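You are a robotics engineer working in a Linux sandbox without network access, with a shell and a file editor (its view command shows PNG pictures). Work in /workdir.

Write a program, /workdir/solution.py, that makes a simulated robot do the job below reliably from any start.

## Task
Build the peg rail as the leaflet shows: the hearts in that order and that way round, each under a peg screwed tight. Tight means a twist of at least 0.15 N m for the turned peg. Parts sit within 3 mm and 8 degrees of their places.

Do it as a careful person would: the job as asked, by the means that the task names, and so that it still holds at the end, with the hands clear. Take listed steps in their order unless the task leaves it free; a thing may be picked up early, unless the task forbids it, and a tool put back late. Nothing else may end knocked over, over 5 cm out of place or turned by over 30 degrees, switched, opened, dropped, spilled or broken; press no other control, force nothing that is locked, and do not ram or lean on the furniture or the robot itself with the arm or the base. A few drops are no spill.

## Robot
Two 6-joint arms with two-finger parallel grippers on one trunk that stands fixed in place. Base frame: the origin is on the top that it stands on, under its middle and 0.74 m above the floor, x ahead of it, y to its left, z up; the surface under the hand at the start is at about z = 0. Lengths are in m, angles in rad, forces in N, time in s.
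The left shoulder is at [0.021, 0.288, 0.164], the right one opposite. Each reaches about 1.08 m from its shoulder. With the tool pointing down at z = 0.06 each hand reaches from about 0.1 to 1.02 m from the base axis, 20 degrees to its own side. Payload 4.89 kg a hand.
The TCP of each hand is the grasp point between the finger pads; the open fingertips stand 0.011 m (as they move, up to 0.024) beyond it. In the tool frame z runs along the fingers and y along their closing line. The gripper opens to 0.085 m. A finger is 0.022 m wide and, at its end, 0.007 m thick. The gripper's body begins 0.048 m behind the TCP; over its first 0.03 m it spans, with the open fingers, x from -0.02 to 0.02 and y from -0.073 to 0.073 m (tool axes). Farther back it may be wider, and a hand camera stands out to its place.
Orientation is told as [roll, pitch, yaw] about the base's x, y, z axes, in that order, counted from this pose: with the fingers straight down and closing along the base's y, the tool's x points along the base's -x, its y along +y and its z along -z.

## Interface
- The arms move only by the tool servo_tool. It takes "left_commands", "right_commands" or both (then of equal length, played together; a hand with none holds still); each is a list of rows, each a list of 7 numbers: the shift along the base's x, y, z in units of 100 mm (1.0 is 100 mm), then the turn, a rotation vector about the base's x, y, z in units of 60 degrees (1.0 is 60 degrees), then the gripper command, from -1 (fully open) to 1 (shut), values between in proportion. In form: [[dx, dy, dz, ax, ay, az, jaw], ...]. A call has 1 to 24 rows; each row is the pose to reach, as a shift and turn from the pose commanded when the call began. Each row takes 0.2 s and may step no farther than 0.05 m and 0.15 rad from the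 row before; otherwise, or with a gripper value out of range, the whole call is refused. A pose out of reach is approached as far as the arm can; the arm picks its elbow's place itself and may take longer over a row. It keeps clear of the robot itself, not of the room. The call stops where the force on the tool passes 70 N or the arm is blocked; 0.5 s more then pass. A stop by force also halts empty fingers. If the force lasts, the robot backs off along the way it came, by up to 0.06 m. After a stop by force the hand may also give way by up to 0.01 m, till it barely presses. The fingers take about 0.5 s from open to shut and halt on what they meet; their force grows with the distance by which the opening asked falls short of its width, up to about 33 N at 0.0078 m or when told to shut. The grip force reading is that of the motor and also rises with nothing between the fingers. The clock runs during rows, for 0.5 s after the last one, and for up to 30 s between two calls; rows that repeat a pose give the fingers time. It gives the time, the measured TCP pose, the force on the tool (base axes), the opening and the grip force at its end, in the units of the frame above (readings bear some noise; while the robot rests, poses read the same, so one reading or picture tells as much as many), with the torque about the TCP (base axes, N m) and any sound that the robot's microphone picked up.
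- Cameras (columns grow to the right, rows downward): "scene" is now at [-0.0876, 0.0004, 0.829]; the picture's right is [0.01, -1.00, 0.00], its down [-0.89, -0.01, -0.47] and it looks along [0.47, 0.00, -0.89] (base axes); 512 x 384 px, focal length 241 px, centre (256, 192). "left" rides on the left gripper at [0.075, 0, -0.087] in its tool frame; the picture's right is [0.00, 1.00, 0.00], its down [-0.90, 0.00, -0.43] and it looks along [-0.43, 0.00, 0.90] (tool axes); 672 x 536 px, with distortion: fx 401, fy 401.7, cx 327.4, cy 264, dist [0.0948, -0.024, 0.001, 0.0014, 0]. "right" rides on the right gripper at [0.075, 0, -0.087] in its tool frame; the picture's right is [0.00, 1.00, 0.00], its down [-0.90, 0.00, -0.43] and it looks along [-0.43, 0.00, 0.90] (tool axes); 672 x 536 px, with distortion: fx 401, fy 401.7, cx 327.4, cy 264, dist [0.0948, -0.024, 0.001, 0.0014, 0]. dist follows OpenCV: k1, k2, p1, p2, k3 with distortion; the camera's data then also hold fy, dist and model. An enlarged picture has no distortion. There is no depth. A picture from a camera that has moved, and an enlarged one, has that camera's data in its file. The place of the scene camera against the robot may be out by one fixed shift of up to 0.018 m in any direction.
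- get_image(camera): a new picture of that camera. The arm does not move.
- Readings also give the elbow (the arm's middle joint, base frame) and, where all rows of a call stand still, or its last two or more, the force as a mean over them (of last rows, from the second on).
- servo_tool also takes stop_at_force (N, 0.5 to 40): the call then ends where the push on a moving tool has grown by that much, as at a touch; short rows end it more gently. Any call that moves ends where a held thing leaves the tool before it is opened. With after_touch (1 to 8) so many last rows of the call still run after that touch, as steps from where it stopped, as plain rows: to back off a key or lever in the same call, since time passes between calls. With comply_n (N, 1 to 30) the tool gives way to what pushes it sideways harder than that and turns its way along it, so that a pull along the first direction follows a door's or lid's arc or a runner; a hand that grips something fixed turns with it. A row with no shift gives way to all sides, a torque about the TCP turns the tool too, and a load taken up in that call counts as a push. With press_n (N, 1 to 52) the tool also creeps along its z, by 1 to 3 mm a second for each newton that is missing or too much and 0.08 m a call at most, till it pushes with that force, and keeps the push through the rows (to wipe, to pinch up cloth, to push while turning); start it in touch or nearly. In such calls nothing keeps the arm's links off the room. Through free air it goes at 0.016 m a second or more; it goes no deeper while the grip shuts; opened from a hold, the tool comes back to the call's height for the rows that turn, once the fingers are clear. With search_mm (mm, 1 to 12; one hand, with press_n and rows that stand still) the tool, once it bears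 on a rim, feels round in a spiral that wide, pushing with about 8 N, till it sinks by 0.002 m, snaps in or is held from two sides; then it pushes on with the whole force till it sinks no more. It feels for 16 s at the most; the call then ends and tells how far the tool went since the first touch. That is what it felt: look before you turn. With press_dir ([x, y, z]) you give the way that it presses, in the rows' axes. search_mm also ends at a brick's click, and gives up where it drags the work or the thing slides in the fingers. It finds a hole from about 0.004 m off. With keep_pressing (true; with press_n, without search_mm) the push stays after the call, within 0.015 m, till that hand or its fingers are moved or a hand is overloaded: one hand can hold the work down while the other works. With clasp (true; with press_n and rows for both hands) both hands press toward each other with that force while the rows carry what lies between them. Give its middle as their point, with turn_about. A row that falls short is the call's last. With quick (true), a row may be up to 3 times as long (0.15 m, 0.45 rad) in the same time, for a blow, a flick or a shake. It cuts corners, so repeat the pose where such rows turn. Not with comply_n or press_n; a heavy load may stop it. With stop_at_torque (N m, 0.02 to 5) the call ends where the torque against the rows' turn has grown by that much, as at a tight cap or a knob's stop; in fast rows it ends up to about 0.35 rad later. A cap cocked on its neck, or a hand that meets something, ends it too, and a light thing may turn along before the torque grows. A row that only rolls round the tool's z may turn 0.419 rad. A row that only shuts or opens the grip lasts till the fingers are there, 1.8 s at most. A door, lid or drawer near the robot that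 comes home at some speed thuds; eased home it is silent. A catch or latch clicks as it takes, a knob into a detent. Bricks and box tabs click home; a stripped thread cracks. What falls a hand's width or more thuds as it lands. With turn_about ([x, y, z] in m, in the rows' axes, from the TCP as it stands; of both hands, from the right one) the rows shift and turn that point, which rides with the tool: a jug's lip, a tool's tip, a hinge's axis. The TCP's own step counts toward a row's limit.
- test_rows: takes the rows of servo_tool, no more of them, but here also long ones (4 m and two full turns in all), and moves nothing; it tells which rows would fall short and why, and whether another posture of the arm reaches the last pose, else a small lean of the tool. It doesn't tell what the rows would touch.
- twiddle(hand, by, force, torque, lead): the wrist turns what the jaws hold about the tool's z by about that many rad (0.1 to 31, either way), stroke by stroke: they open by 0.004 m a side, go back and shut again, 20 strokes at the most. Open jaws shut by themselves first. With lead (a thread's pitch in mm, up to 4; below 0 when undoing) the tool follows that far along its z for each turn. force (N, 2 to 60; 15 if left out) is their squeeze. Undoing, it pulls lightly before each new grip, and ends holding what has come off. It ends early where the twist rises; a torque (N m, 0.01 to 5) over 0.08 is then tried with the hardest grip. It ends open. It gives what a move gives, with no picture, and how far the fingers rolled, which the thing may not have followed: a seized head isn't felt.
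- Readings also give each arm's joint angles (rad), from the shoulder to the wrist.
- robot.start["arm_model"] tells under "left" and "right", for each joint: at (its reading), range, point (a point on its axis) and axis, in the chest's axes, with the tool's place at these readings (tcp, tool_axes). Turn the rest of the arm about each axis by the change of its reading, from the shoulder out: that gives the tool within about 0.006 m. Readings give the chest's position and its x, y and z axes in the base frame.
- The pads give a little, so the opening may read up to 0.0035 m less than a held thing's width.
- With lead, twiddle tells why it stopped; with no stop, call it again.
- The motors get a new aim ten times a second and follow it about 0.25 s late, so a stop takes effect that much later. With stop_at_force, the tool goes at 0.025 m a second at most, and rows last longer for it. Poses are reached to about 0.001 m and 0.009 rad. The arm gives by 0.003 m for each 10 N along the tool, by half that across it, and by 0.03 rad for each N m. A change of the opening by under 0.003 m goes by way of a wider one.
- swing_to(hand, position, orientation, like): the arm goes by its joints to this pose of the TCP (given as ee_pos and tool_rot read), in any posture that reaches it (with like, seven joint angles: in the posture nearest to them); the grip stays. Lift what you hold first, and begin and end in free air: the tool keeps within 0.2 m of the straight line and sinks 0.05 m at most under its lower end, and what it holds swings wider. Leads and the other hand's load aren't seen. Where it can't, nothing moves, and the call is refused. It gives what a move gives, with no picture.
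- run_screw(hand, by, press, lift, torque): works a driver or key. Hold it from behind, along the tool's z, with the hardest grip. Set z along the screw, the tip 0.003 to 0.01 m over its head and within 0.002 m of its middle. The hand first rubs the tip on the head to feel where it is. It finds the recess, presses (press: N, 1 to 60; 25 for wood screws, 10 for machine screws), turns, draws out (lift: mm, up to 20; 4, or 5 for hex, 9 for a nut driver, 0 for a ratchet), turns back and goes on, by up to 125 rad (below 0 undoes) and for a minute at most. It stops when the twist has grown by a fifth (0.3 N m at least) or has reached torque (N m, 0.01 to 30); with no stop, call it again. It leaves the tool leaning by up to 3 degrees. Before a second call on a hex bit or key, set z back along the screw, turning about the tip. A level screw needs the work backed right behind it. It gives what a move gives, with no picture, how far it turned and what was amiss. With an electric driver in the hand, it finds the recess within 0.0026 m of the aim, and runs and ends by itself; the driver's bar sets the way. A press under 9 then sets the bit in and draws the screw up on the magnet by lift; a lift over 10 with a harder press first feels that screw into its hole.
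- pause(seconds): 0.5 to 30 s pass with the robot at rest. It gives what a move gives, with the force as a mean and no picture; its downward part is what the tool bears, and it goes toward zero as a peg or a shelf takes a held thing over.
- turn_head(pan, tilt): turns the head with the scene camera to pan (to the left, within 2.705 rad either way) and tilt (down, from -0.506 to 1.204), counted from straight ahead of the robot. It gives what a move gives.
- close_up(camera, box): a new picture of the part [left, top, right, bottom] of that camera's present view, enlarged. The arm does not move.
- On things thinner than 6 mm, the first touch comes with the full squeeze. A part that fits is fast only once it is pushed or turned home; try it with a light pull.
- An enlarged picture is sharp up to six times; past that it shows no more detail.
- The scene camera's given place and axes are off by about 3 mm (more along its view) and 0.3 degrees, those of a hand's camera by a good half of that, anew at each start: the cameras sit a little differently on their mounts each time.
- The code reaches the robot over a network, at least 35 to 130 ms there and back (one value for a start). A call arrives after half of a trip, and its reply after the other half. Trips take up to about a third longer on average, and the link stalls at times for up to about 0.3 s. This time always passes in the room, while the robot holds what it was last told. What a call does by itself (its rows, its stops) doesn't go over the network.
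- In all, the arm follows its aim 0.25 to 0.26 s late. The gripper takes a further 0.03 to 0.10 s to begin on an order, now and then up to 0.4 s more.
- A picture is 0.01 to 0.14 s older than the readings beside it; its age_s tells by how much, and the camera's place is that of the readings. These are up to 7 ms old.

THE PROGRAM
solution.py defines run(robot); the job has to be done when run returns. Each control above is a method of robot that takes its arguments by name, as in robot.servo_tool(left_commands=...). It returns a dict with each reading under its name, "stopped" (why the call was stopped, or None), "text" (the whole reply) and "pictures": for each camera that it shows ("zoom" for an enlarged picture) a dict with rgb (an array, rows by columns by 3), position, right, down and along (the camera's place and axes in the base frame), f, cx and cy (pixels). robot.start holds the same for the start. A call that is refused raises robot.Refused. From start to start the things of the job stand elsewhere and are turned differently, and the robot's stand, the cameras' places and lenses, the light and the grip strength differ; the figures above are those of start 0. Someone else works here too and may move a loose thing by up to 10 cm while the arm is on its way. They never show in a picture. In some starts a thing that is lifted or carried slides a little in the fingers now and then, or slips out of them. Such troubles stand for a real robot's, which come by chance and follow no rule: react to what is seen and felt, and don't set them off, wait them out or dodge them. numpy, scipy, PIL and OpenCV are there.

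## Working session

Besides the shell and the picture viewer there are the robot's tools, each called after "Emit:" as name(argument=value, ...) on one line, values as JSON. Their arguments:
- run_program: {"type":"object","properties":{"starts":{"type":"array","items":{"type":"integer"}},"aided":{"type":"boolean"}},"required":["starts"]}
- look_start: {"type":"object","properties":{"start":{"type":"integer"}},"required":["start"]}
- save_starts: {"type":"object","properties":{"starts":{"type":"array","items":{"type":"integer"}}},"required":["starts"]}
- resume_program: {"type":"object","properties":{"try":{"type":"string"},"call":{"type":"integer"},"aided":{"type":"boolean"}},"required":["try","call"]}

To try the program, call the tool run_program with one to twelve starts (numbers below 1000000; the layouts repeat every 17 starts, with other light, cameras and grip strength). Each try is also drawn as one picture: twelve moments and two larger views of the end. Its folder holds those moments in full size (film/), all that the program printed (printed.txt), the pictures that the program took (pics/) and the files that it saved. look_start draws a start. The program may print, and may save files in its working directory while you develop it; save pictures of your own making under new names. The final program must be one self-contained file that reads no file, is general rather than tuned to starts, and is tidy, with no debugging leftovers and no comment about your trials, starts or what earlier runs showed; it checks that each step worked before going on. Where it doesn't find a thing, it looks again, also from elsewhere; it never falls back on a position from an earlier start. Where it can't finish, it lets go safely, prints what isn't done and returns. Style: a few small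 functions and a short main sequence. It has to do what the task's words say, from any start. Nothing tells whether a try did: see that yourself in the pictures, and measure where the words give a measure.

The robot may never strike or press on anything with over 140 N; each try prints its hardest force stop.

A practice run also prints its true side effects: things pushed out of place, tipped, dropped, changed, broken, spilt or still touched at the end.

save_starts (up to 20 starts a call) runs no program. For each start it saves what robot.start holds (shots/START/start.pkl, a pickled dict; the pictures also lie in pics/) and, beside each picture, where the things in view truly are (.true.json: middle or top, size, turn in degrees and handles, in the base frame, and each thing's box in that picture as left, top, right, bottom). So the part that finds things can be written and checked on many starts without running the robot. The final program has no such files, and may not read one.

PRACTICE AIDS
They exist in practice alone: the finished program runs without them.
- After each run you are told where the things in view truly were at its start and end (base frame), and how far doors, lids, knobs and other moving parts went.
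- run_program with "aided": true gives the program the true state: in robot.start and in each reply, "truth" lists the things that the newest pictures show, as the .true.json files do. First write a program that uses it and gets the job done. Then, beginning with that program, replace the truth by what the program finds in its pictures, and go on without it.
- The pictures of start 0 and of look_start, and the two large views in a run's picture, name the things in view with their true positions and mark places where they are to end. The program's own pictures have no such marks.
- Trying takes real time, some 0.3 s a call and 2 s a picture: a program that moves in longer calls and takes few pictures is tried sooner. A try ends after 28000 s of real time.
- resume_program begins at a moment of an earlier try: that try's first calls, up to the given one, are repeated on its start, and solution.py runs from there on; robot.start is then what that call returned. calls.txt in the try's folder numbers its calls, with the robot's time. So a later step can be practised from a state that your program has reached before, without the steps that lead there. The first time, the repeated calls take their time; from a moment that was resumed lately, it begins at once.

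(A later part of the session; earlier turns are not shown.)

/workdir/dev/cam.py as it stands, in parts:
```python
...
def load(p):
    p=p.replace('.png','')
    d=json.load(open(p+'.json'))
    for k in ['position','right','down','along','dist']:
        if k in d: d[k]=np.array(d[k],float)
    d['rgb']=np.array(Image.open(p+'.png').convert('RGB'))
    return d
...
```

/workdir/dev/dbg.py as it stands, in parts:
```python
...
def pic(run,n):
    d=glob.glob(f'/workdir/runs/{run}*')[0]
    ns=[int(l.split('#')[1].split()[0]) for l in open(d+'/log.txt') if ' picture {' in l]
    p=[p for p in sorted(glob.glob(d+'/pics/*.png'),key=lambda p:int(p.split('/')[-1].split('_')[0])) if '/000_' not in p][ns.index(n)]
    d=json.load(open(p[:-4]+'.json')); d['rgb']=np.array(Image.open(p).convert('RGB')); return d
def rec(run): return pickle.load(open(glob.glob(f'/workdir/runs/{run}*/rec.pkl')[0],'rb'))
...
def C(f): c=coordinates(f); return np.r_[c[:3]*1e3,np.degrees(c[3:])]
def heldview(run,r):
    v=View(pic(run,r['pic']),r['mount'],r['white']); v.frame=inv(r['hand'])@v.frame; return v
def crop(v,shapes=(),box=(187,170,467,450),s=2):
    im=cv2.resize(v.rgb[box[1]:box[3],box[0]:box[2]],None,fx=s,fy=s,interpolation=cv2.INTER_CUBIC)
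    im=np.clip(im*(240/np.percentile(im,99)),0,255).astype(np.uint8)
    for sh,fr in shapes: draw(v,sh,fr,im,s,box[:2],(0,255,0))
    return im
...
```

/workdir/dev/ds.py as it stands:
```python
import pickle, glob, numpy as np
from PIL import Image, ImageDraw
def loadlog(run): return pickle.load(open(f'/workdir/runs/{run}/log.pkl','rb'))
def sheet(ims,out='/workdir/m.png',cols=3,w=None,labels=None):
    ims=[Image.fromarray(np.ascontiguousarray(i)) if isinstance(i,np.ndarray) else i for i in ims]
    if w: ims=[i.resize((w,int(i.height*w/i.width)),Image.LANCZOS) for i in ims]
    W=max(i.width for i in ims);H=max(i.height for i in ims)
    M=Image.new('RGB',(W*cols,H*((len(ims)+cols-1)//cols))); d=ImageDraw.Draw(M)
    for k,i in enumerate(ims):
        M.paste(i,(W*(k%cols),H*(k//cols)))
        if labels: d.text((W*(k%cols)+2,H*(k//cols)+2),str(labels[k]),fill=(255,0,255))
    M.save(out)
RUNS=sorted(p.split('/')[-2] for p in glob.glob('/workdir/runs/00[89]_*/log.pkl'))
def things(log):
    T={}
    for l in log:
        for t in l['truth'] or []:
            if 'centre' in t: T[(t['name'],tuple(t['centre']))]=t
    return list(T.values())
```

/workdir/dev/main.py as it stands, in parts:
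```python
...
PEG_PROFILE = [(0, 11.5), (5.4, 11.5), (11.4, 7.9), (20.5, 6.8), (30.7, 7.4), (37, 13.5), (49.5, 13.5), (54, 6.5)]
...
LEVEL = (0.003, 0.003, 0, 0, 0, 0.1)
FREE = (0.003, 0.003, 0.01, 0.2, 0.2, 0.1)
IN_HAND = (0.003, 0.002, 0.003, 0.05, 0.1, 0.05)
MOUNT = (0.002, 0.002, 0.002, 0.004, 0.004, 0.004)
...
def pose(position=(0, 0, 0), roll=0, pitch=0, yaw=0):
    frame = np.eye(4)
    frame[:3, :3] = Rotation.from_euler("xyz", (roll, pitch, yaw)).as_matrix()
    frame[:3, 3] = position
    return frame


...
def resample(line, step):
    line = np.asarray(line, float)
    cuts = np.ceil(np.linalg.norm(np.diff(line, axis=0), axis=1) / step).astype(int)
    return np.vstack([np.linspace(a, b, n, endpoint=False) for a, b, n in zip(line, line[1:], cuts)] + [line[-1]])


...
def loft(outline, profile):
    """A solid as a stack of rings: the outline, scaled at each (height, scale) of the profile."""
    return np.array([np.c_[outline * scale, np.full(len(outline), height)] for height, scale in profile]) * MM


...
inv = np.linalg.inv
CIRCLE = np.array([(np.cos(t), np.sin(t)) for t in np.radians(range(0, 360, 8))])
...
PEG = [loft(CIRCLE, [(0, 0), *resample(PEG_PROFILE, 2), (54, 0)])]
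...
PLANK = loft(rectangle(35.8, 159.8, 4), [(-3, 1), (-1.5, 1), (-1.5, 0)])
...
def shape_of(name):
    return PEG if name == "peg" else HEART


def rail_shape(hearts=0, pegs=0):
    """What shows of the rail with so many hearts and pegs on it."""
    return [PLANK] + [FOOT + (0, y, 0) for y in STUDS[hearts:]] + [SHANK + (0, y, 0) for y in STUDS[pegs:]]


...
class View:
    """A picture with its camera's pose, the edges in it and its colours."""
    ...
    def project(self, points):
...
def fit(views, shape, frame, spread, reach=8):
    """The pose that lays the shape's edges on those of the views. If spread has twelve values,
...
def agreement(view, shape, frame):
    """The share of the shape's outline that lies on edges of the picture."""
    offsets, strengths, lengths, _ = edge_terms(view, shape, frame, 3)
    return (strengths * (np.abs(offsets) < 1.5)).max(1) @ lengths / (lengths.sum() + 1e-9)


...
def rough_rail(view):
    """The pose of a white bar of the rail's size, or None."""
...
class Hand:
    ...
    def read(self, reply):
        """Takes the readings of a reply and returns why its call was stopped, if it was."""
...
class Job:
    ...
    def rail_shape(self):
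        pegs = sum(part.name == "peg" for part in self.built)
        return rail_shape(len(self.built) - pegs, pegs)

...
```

Emit:
resume_program(try="013_start3", call=101)

```text
start 3: the program ran to its end; ended at 210 s after 7 calls; force stops 0; side effects: pr teal is still touched; picture: runs/015_start3/film.png
truly, at the start (base frame, m): red rail heart middle [0.438, -0.075, 0.026], turned -151.0 degrees; teal rail heart middle [0.403, 0.055, 0.026], turned 137.0 degrees; yellow rail heart middle [0.229, -0.306, 0.026], turned 78.0 degrees; purple rail heart middle [0.251, 0.212, 0.026], turned 172.0 degrees; turned peg middle [0.451, 0.276, 0.048], turned -98.0 degrees; turned peg middle [0.381, 0.224, 0.048], turned 114.0 degrees; turned peg middle [0.298, -0.31, 0.048], turned 17.0 degrees; peg rail leaflet middle [0.597, -0.065, 0.133], turned -90.0 degrees; thread spool middle [0.66, -0.615, 0.022], turned 90.0 degrees; tea towel middle [0.357, -0.55, 0.021], its own corners [[0.471, -0.461, 0.014], [0.468, -0.547, 0.01], [0.261, -0.643, 0.001], [0.388, -0.509, 0.046]], 21% lying open; rail jig board middle [0.35, -0.065, 0.016], turned -90.0 degrees; white rail middle [0.31, -0.065, 0.038], turned -90.0 degrees
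truly, at the end (base frame, m): red rail heart middle [0.309, 0.047, 0.042], turned -90.0 degrees; teal rail heart middle [0.31, -0.028, 0.043], turned -90.0 degrees; yellow rail heart middle [0.229, -0.306, 0.026], turned 78.0 degrees; purple rail heart middle [0.251, 0.212, 0.026], turned 172.0 degrees; turned peg middle [0.451, 0.276, 0.048], turned -98.0 degrees; turned peg middle [0.381, 0.224, 0.048], turned 114.0 degrees; turned peg middle [0.298, -0.31, 0.048], turned 17.0 degrees; white rail middle [0.31, -0.065, 0.038], turned -90.0 degrees; rail jig board middle [0.35, -0.065, 0.016], turned -90.0 degrees; peg rail leaflet middle [0.597, -0.065, 0.133], turned -90.0 degrees; blue sock middle [0.349, 0.395, 0.004], its own corners (two of the hem, then the upper outer ends) [[0.208, 0.433, 0.005], [0.341, 0.33, 0.005], [0.501, 0.402, 0.006], [0.474, 0.452, 0.007]], the middle of its top edge [0.321, 0.4, 0.001], 100% lying open
[321.  -28.2  65.6   2.    2.  -16. ]
4 200.2 [0.3203, -0.0281, 0.0591] [0.27, 0.44, 1.9] [-0.7, 0.8, 5.5] None
[0.3203, -0.0282, 0.0591] [-0.44, 1.01, 4.89]
8 203.9 [0.3204, -0.0282, 0.0591] [-1.26, 1.78, 7.88] [-0.9, 1.9, 8.3] None
[0.3205, -0.0283, 0.0591] [-1.31, 1.63, 8.17]
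12 207.6 [0.3207, -0.0284, 0.059] [-2.04, 2.52, 11.74] [-2.7, 2.8, 10.8] None
[0.3208, -0.0284, 0.059] [-1.98, 2.46, 10.79]
210.3 [0.3208, -0.0282, 0.0599] [-0.2, -0.3, -0.12] [0.1, 0.5, -0.9] None
['stopped', 'text', 't', 'left_ee_pos', 'left_tool_rot', 'left_ft_force', 'left_mean force', 'left_wrist_torque', 'left_grip_width', 'left_gripper_force', 'left_joint angles', 'left_elbow', 'right_ee_pos', 'right_tool_rot', 'right_ft_force', 'right_mean force', 'right_wrist_torque', 'right_grip_width', 'right_gripper_force', 'right_joint angles', 'right_elbow', "left joints allow a turn about the tool's z of", 'chest position', 'chest axes', 'head pan, tilt', 'pictures']
t 210.3 pictures 0 tests 0 cpu 0
```

```bash
cd /workdir/dev; cat > t_pegheld.py <<'EOF'
from dbg import *
ims=[];lab=[]
for run in ('013_start3','013_start0'):
    for r in rec(run):
        if r['name']!='peg': continue
        v=heldview(run,r); print(run,r['pic'],C(r['before']),C(r['after']))
        if len(ims)<6 and r['pic'] in (288,290,327,364,216,214):
            ims.append(crop(v,[(PEG,r['after'])],box=(227,130,427,370),s=2)); lab.append(r['pic'])
sheet(ims,cols=3,labels=lab)
EOF
python3 t_pegheld.py
```

```text
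013_start3 288 [  0.04  -0.19 -55.8   -0.16   0.04 -29.97] [  1.96   0.92 -58.09  -0.22  -0.12 -30.27]
013_start3 290 [  1.96   0.92 -58.09  -0.22  -0.12 -30.27] [  1.74   0.89 -57.27  -0.35  -0.05 -30.87]
013_start3 325 [ -0.78   0.19 -54.7    0.     0.    59.73] [  0.5    1.28 -56.9    0.3    0.37  59.87]
013_start3 327 [  0.5    1.28 -56.9    0.3    0.37  59.87] [  0.05   1.4  -55.73   0.07   0.15  60.09]
013_start3 362 [ -0.47   0.33 -54.8    0.14   0.21 -29.99] [ -0.57   0.4  -55.81  -0.06   0.09 -29.74]
013_start3 364 [ -0.57   0.4  -55.81  -0.06   0.09 -29.74] [ -0.34   0.16 -56.08   0.     0.24 -29.42]
013_start3 371 [ -0.34   0.16 -56.08   0.     0.24 -29.42] [  0.06   0.27 -55.14   0.18  -1.24 -28.44]
013_start0 214 [ -0.36   0.52 -54.8   -0.11   0.17 -89.95] [  0.44  -0.26 -55.92  -0.15  -0.43 -89.5 ]
013_start0 216 [  0.44  -0.26 -55.92  -0.15  -0.43 -89.5 ] [ -0.2    0.17 -55.73  -0.46  -0.28 -89.5 ]
013_start0 223 [ -0.2    0.17 -55.73  -0.46  -0.28 -89.5 ] [ -9.14   0.36 -54.31 -14.16  -0.98 -90.87]
```

View /workdir/m.png

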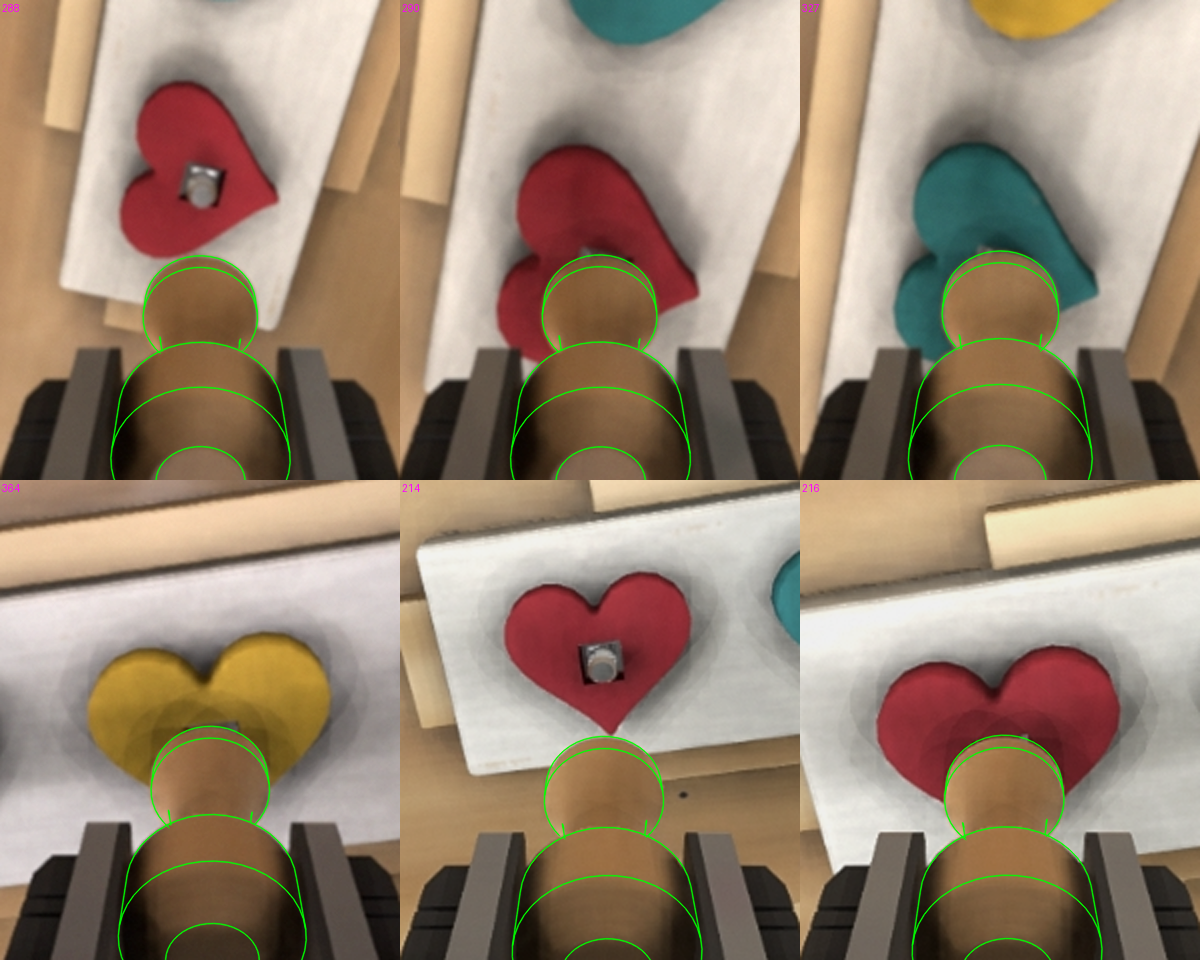

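```bash
cd /workdir/dev; cat > t_x.py <<'EOF'
from dbg import *
ims=[];lab=[]
run='013_start3'
for r in rec(run):
    if r['pic'] in (97,99,228,288,290,327,364):
        v=heldview(run,r); p=pic(run,r['pic']); print(r['pic'],r['name'],C(v.frame), p['cx'],p['f'], p.get('age_s'), C(r['after']))
        g=v.rgb.astype(float).mean(-1)
        if r['pic'] in (99,290,327):
            im=crop(v,[],box=(207,230,447,370),s=3)
            for y in (-0.0258,-0.0135,0,0.0135,0.0258):
                q=(v.project(np.array([(-0.011,y,-0.02),(-0.011,y,0.0)]))+.5-(207,230))*3
                cv2.line(im,tuple(q[0].astype(int).tolist()),tuple(q[1].astype(int).tolist()),(0,255,0),1)
            ims.append(im); lab.append(r['pic'])
sheet(ims,cols=2,labels=lab)
EOF
python3 t_x.py
```

```text
97 teal [-77.48   0.95  88.38 154.52   0.09  89.72] 327.4 401.0 0.032 [-10.84   0.21 -23.25   0.19  -0.24 -89.87]
99 teal [-77.67   1.03  88.71 154.6    0.09  89.74] 327.4 401.0 0.038 [-11.27   0.27 -22.89   0.08  -0.14 -89.73]
228 purple [-77.29   0.85  88.76 154.58   0.07  89.67] 327.4 401.0 0.054 [ -9.95   0.15 -23.27  -0.18   0.   -90.24]
288 peg [-77.08   1.96  88.5  154.39   0.18  89.67] 327.4 401.0 0.027 [  1.96   0.92 -58.09  -0.22  -0.12 -30.27]
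290 peg [-76.96   1.71  89.   154.39   0.09  89.75] 327.4 401.0 0.034 [  1.74   0.89 -57.27  -0.35  -0.05 -30.87]
327 peg [-76.73   2.17  88.58 154.44   0.11  89.68] 327.4 401.0 0.044 [  0.05   1.4  -55.73   0.07   0.15  60.09]
364 peg [-75.18  -1.12  86.32 154.47   0.16  89.85] 327.4 401.0 0.034 [ -0.34   0.16 -56.08   0.     0.24 -29.42]
```

View /workdir/m.png

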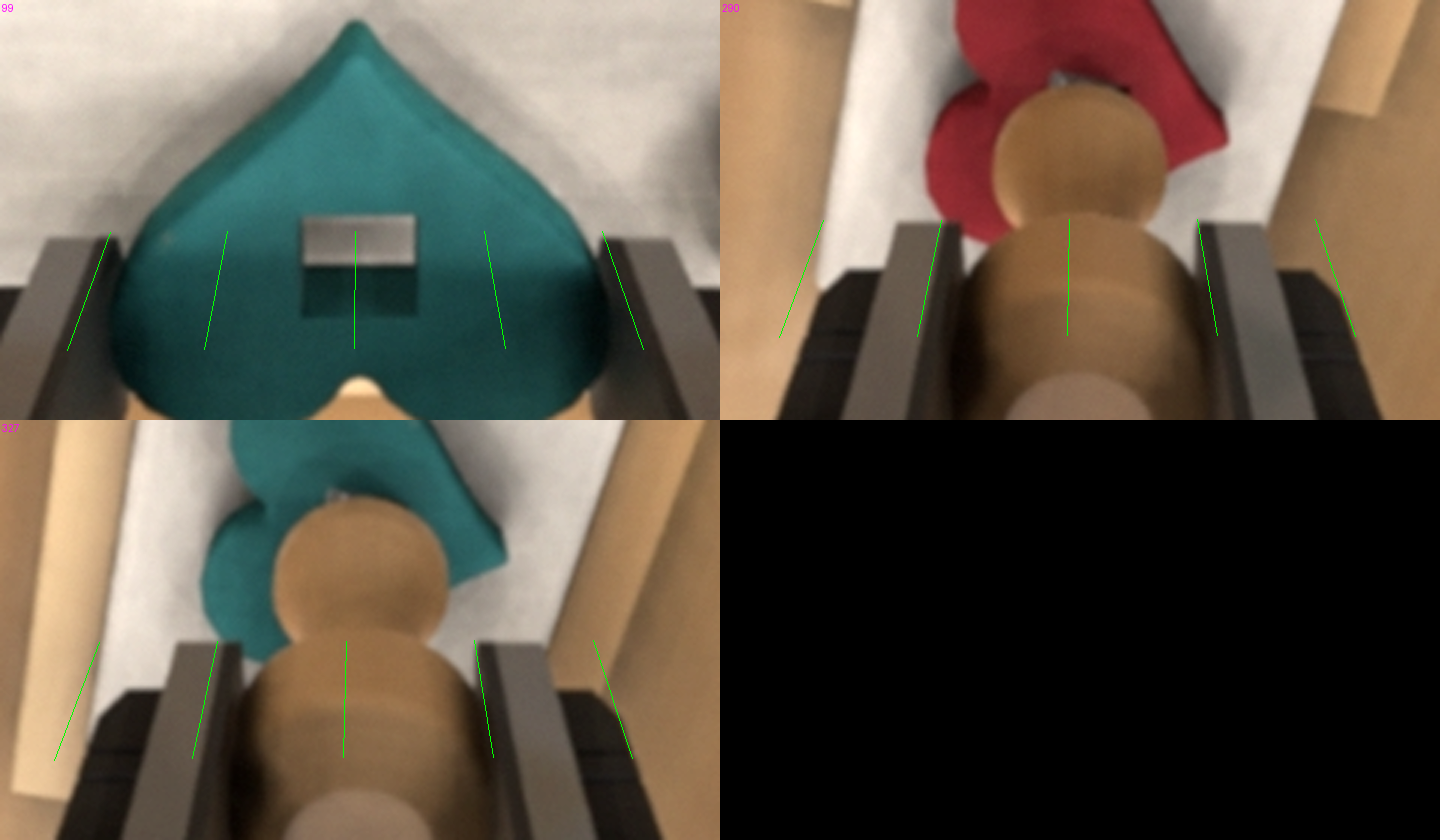

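```bash
cd /workdir/dev; cat > t_x.py <<'EOF'
from dbg import *
import re
for run in ('013_start3','013_start0'):
    L=open(f'/workdir/runs/{run}/log.txt').read().split('\n')
    last={}; D={'left':[],'right':[]}
    d=f'/workdir/runs/{run}'
    ps=[p for p in sorted(glob.glob(d+'/pics/*.json'),key=lambda p:int(p.split('/')[-1].split('_')[0])) if '/000_' not in p]
    k=0
    for l in L:
        m=re.search(r'#\d+ (servo_tool|twiddle) (left|right) .*?\[([-\d. ]+)\] \[([-\d. ]+)\] F',l)
        if m: last[m[2]]=pose(np.array(m[3].split(),float)/1e3,*np.radians(np.array(m[4].split(),float)))
        if ' picture {' in l:
            j=json.load(open(ps[k])); k+=1
            s=re.search(r"'camera': '(\w+)'",l)[1]
            if s in last and 'box' not in l:
                g=pose(j['position']); g[:3,:3]=np.transpose([j[a] for a in ('right','down','along')])
                D[s].append((last[s],g))
    for s,P in D.items():
        A=np.vstack([np.c_[h[:3,:3],np.eye(3)] for h,g in P]); b=np.concatenate([g[:3,3]-h[:3,3] for h,g in P])
        x=np.linalg.lstsq(A,b,rcond=None)[0]; res=(A@x-b).reshape(-1,3)
        A0=A[:,:3]; x0=np.linalg.lstsq(A0,b,rcond=None)[0]; res0=(A0@x0-b).reshape(-1,3)
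        rv=np.array([Rotation.from_matrix((inv(h)@g)[:3,:3]@(inv(P[0][0])@P[0][1])[:3,:3].T).as_rotvec(degrees=True) for h,g in P])
        print(run,s,len(P),'tool',x[:3]*1e3,'base',x[3:]*1e3,'res',res.std(0)*1e3,'res0',res0.std(0)*1e3,'rot sd',rv.std(0))
print(j.keys(), j['position'], j['right'])
EOF
python3 t_x.py
```

```text
013_start3 left 32 tool [-75.06  -0.01  87.6 ] base [-0.71 -0.33 -0.24] res [0.15 0.17 0.15] res0 [0.31 0.32 0.16] rot sd [0.05 0.06 0.04]
013_start3 right 40 tool [-75.08  -0.07  87.44] base [ 0.37 -0.1  -0.56] res [0.18 0.16 0.14] res0 [0.24 0.19 0.14] rot sd [0.05 0.04 0.04]
013_start0 left 29 tool [-75.12   0.01  87.02] base [-0.65 -0.26  0.32] res [0.15 0.19 0.16] res0 [0.26 0.32 0.18] rot sd [0.03 0.04 0.04]
013_start0 right 19 tool [-75.14   0.04  79.7 ] base [ 0.39 -0.21  7.26] res [0.12 0.13 0.14] res0 [0.21 0.17 0.14] rot sd [0.03 0.04 0.04]
dict_keys(['position', 'right', 'down', 'along', 'f', 'cx', 'cy', 'fy', 'dist', 'model', 'age_s']) [0.3249, 0.1217, 0.2612] [0.9744, -0.2243, 0.0149]
```

```bash
cd /workdir/dev; cat > t_x.py <<'EOF'
from dbg import *
import re
for run in ('013_start3','013_start0'):
    L=open(f'/workdir/runs/{run}/log.txt').read().split('\n')
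    last={}; D={'left':[],'right':[]}
    d=f'/workdir/runs/{run}'
    ps=[p for p in sorted(glob.glob(d+'/pics/*.json'),key=lambda p:int(p.split('/')[-1].split('_')[0])) if '/000_' not in p]
    k=0
    for l in L:
        m=re.search(r'#\d+ (servo_tool|twiddle) (left|right) .*?\[([-\d. ]+)\] \[([-\d. ]+)\] F',l)
        if m: last[m[2]]=pose(np.array(m[3].split(),float)/1e3,*np.radians(np.array(m[4].split(),float)))
        if ' picture {' in l:
            j=json.load(open(ps[k])); j['rgb']=np.array(Image.open(ps[k][:-5]+'.png').convert('RGB')); k+=1
            s=re.search(r"'camera': '(\w+)'",l)[1]
            if 'box' in l: print({a:j[a] for a in j if a!='rgb'}, {a:D[s][-1][1][a] for a in ('position','right','along')})
            elif s in last: D[s].append((last[s],j,int(l.split('#')[1].split()[0])))
    R={r['pic']:r for r in rec(run)}
    for s,P in D.items():
      for mode in (0,1):
        views=[View(j) for h,j,n in P[:4]]
        m0=inv(P[0][0])@views[0].frame
        if mode:
            for v,(h,j,n) in zip(views,P): v.frame=h@m0
        g=views[0].frame
        rail=rough_rail(views[0])
        rail = fit(views, [PLANK], rail, LEVEL + MOUNT, 16)
        rail = fit(views, rail_shape(), rail, LEVEL + MOUNT, 6)
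        corr=inv(g)@views[0].frame
        print(run,s,mode,C(rail),C(corr),[round(agreement(v,rail_shape(),rail),2) for v in views])
        if mode:
            for h,j,n in P:
                if n in R and 'after' in R[n]:
                    v=View(j); v.frame=m0@corr
                    print('    ',n,R[n]['name'],C(fit([v],shape_of(R[n]['name']),R[n]['after'],IN_HAND)))
EOF
python3 t_x.py
```

```text
{'position': [0.2835, -0.1155, 0.326], 'right': [0.0058, 1.0, -0.0031], 'down': [0.6269, -0.0012, 0.7791], 'along': [0.7791, -0.0065, -0.6269], 'f': 1010.6, 'cx': 605.5, 'cy': 404.5, 'age_s': 0.034} {'position': [0.2834, -0.1155, 0.326], 'right': [0.0057, 1.0, -0.003], 'along': [0.7791, -0.0064, -0.6269]}
013_start3 left 0 [309.14 -64.93  37.     0.     0.    -0.36] [ 1.18 -1.04 -1.94 -0.01 -0.24  0.19] [np.float64(0.65), np.float64(0.5), np.float64(0.64), np.float64(0.5)]
013_start3 left 1 [309.86 -64.96  37.     0.     0.    -0.24] [ 0.63 -0.01 -1.57  0.02 -0.13  0.15] [np.float64(0.66), np.float64(0.5), np.float64(0.65), np.float64(0.5)]
     97 teal [-10.1   -0.18 -22.78   0.08  -0.14 -89.76]
     99 teal [-10.22  -0.22 -22.64  -0.02  -0.03 -89.63]
     103 teal [-10.08  -0.2  -22.8    0.06  -0.05 -89.62]
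     228 purple [ -9.31  -0.12 -23.11  -0.27   0.09 -90.08]
     230 purple [ -9.4   -0.13 -23.02  -0.18   0.05 -90.12]
     234 purple [ -9.32  -0.13 -23.09  -0.29   0.06 -90.08]
     288 peg [  1.99  -0.08 -58.05  -0.16   0.16 -30.7 ]
     290 peg [  1.59  -0.21 -57.61  -0.35   0.17 -31.45]
     325 peg [  0.31  -0.1  -56.84   0.52   0.35  59.88]
     327 peg [ -0.21  -0.02 -55.53   0.24   0.1   60.07]
013_start3 right 0 [310.02 -64.96  37.     0.     0.    -0.25] [-0.93  0.03  0.66 -0.   -0.14  0.05] [np.float64(0.67), np.float64(0.49), np.float64(0.66), np.float64(0.5)]
013_start3 right 1 [309.84 -64.86  37.     0.     0.    -0.28] [-1.22  0.12  0.43  0.01 -0.12  0.06] [np.float64(0.67), np.float64(0.49), np.float64(0.65), np.float64(0.49)]
     67 red [ -8.15  -0.03 -22.78  -0.12  -0.03 -90.05]
     69 red [ -8.22  -0.02 -22.71  -0.09   0.04 -89.94]
     129 teal [ -8.08  -0.02 -22.59  -0.67  -0.48 -90.14]
     131 teal [ -8.18  -0.03 -22.48  -0.75  -0.28 -90.07]
     166 yellow [  2.44  -5.91 -25.72 -10.17 -10.25  44.6 ]
     168 yellow [  2.6   -5.86 -25.94  -9.9  -10.35  44.73]
     172 yellow [  2.43  -5.92 -25.72 -10.24 -10.23  44.51]
     200 yellow [ -8.77  -0.04 -23.26  -0.4   -0.47 -89.86]
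     202 yellow [ -8.78  -0.07 -23.28  -0.22   0.01 -89.59]
     260 purple [ -8.61   0.03 -22.52  -0.64  -0.1  -90.29]
     262 purple [ -8.67   0.03 -22.46  -0.52  -0.02 -90.25]
     362 peg [  0.25   0.26 -55.82   0.1    0.43 -29.65]
     364 peg [  0.36   0.27 -56.1    0.07   0.48 -29.04]
     371 peg [  0.63   0.06 -54.95   0.25  -1.13 -27.65]
{'position': [0.2842, -0.1156, 0.3266], 'right': [0.0032, 1.0, 0.0003], 'down': [0.6288, -0.0023, 0.7775], 'along': [0.7775, -0.0023, -0.6288], 'f': 1010.6, 'cx': 610.4, 'cy': 404.5, 'age_s': 0.022} {'position': [0.2842, -0.1156, 0.3266], 'right': [0.0032, 1.0, 0.0004], 'along': [0.7776, -0.0022, -0.6287]}
013_start0 left 0 [309.22 -65.24  37.     0.     0.     0.07] [ 0.8  -1.39 -1.66 -0.08 -0.02  0.09] [np.float64(0.68), np.float64(0.5), np.float64(0.64), np.float64(0.51)]
013_start0 left 1 [310.03 -65.03  37.     0.     0.     0.01] [ 0.46 -0.97 -1.23 -0.13  0.05  0.15] [np.float64(0.68), np.float64(0.5), np.float64(0.64), np.float64(0.51)]
     68 red [ -2.19  -5.97 -26.35 -10.6   10.66 -43.83]
     70 red [ -2.3   -5.99 -26.22 -10.54  10.89 -43.59]
     96 teal [ -8.28  -0.1  -22.77   1.38  -0.   -90.16]
     98 teal [ -8.46  -0.1  -22.52   0.91   0.24 -90.06]
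     154 purple [-10.27  -1.8  -22.01   1.11  -0.17 -79.07]
     156 purple [-10.31  -1.8  -21.99   1.2   -0.23 -79.15]
     160 purple [-10.24  -1.8  -22.06   1.14  -0.36 -79.15]
     186 purple [ -7.82  -0.08 -22.38  -0.35  -0.22 -90.25]
     188 purple [ -7.77  -0.11 -22.52   0.06   0.1  -90.07]
013_start0 right 0 [310.22 -65.12  37.     0.     0.    -0.05] [-0.51 -0.78  1.81  0.17 -0.07  0.03] [np.float64(0.7), np.float64(0.49), np.float64(0.61), np.float64(0.48)]
013_start0 right 1 [309.9  -64.86  37.     0.     0.    -0.01] [ 0.01 -0.92  1.38  0.2  -0.1   0.03] [np.float64(0.7), np.float64(0.49), np.float64(0.62), np.float64(0.49)]
     124 yellow [ -7.98   0.1  -22.56   0.1   -0.05 -89.76]
     126 yellow [ -8.17   0.05 -22.34  -0.41   0.12 -89.62]
     214 peg [  0.69  -0.   -55.82  -0.26  -0.45 -88.9 ]
     216 peg [  0.6    0.1  -55.92  -0.37  -0.33 -89.52]
     223 peg [ -9.36  -0.09 -54.25 -14.2   -1.34 -92.82]
```

```bash
cd /workdir/dev; cat > t_x.py <<'EOF'
from dbg import *
import re, main
S=[]
for run in ('013_start3','013_start0'):
    L=open(f'/workdir/runs/{run}/log.txt').read().split('\n')
    last={}; D={'left':[],'right':[]}
    d=f'/workdir/runs/{run}'
    ps=[p for p in sorted(glob.glob(d+'/pics/*.json'),key=lambda p:int(p.split('/')[-1].split('_')[0])) if '/000_' not in p]
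    k=0; hover={}
    for l in L:
        m=re.search(r'#\d+ (servo_tool|twiddle) (left|right) .*?\[([-\d. ]+)\] \[([-\d. ]+)\] F',l)
        if m: last[m[2]]=pose(np.array(m[3].split(),float)/1e3,*np.radians(np.array(m[4].split(),float)))
        if ' picture {' in l:
            j=json.load(open(ps[k])); j['rgb']=np.array(Image.open(ps[k][:-5]+'.png').convert('RGB')); k+=1
            s=re.search(r"'camera': '(\w+)'",l)[1]; n=int(l.split('#')[1].split()[0])
            if 'box' not in l and s in last: D[s].append((last[s],j,n))
        m=re.search(r'seen peg \[([-\d. ]+)\]',l)
        if m: c=np.array(m[1].split(),float); hover[n]=pose(c[:3]/1e3,*np.radians(c[3:]))
    R={r['pic']:r for r in rec(run)}
    for s,P in D.items():
        views=[View(j) for h,j,n in P[:4]]
        m0=inv(P[0][0])@views[0].frame
        for v,(h,j,n) in zip(views,P): v.frame=h@m0
        g=views[0].frame
        rail=rough_rail(views[0])
        rail = fit(views, [PLANK], rail, LEVEL + MOUNT, 16)
        rail = fit(views, rail_shape(), rail, LEVEL + MOUNT, 6)
        corr=inv(g)@views[0].frame
        for h,j,n in P:
            v=View(j)
            if n in R and R[n]['name']=='peg' and n not in (223,371):
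                v.frame=m0@corr; S.append(('held',v,R[n]['after'],{288:-55.8,290:-55.8}.get(n,-54.8)))
            if n in hover:
                v.frame=h@m0@corr; S.append(('hover',v,hover[n],hover[n][2,3]*1e3))
pickle.dump(S,open('pegS.pkl','wb'))
for dh,df in ((0,0),(-.1,-.1),(-.2,-.1),(-.2,-.2),(-.2,0),(-.3,-.1)):
    prof=[(z,r+(dh if r>13 else df if r>11 else 0)) for z,r in PEG_PROFILE]
    sh=[loft(CIRCLE, [(0, 0), *resample(prof, 2), (54, 0)])]
    for kind in ('held','hover'):
        out=[(fit([v],sh,f,IN_HAND if k=='held' else FREE),v,z) for k,v,f,z in S if k==kind]
        print(dh,df,kind,'dz',np.array([f[2,3]*1e3-z for f,v,z in out]),'agree',round(np.mean([agreement(v,sh,f) for f,v,z in out]),3), np.array([f[0,3]*1e3 for f,v,z in out]) if kind=='held' else '')
EOF
python3 t_x.py
```

```text
0 0 held dz [-2.25 -1.81 -2.04 -0.73 -1.02 -1.3  -1.02 -1.12] agree 0.515 [ 1.99  1.59  0.31 -0.21  0.25  0.36  0.69  0.6 ]
0 0 hover dz [-3.   -2.68 -3.08 -1.65 -3.18 -4.18] agree 0.609 
-0.1 -0.1 held dz [-1.59 -1.01 -0.92 -0.09 -0.45 -0.79 -0.49 -0.46] agree 0.518 [ 1.58  1.14 -0.24 -0.61 -0.09  0.04  0.37  0.04]
-0.1 -0.1 hover dz [-1.79 -1.36 -1.69 -0.35 -2.13 -3.  ] agree 0.616 
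-0.2 -0.1 held dz [-1.03 -0.12 -0.19  0.44 -0.06 -0.3  -0.03 -0.05] agree 0.519 [ 1.34  0.75 -0.56 -0.86 -0.26 -0.17  0.15 -0.16]
-0.2 -0.1 hover dz [-0.69 -0.17 -0.54  0.86 -1.14 -1.83] agree 0.623 
-0.2 -0.2 held dz [-0.95  0.05 -0.12  0.57  0.07 -0.22 -0.02 -0.05] agree 0.519 [ 1.17  0.59 -0.68 -1.02 -0.42 -0.29  0.05 -0.16]
-0.2 -0.2 hover dz [-0.59 -0.03 -0.42  1.   -0.99 -1.7 ] agree 0.619 
-0.2 0 held dz [-1.1  -0.41 -0.31  0.33 -0.13 -0.51 -0.12 -0.22] agree 0.519 [ 1.49  0.95 -0.41 -0.75 -0.12 -0.01  0.3   0.11]
-0.2 0 hover dz [-0.85 -0.37 -0.59  0.78 -1.27 -1.9 ] agree 0.618 
-0.3 -0.1 held dz [-0.23  0.5   0.46  1.    0.39  0.06  0.36  0.3 ] agree 0.52 [ 0.99  0.45 -0.85 -1.15 -0.45 -0.32 -0.01 -0.22]
-0.3 -0.1 hover dz [ 0.39  0.96  0.6   2.02 -0.16 -0.44] agree 0.628 
```

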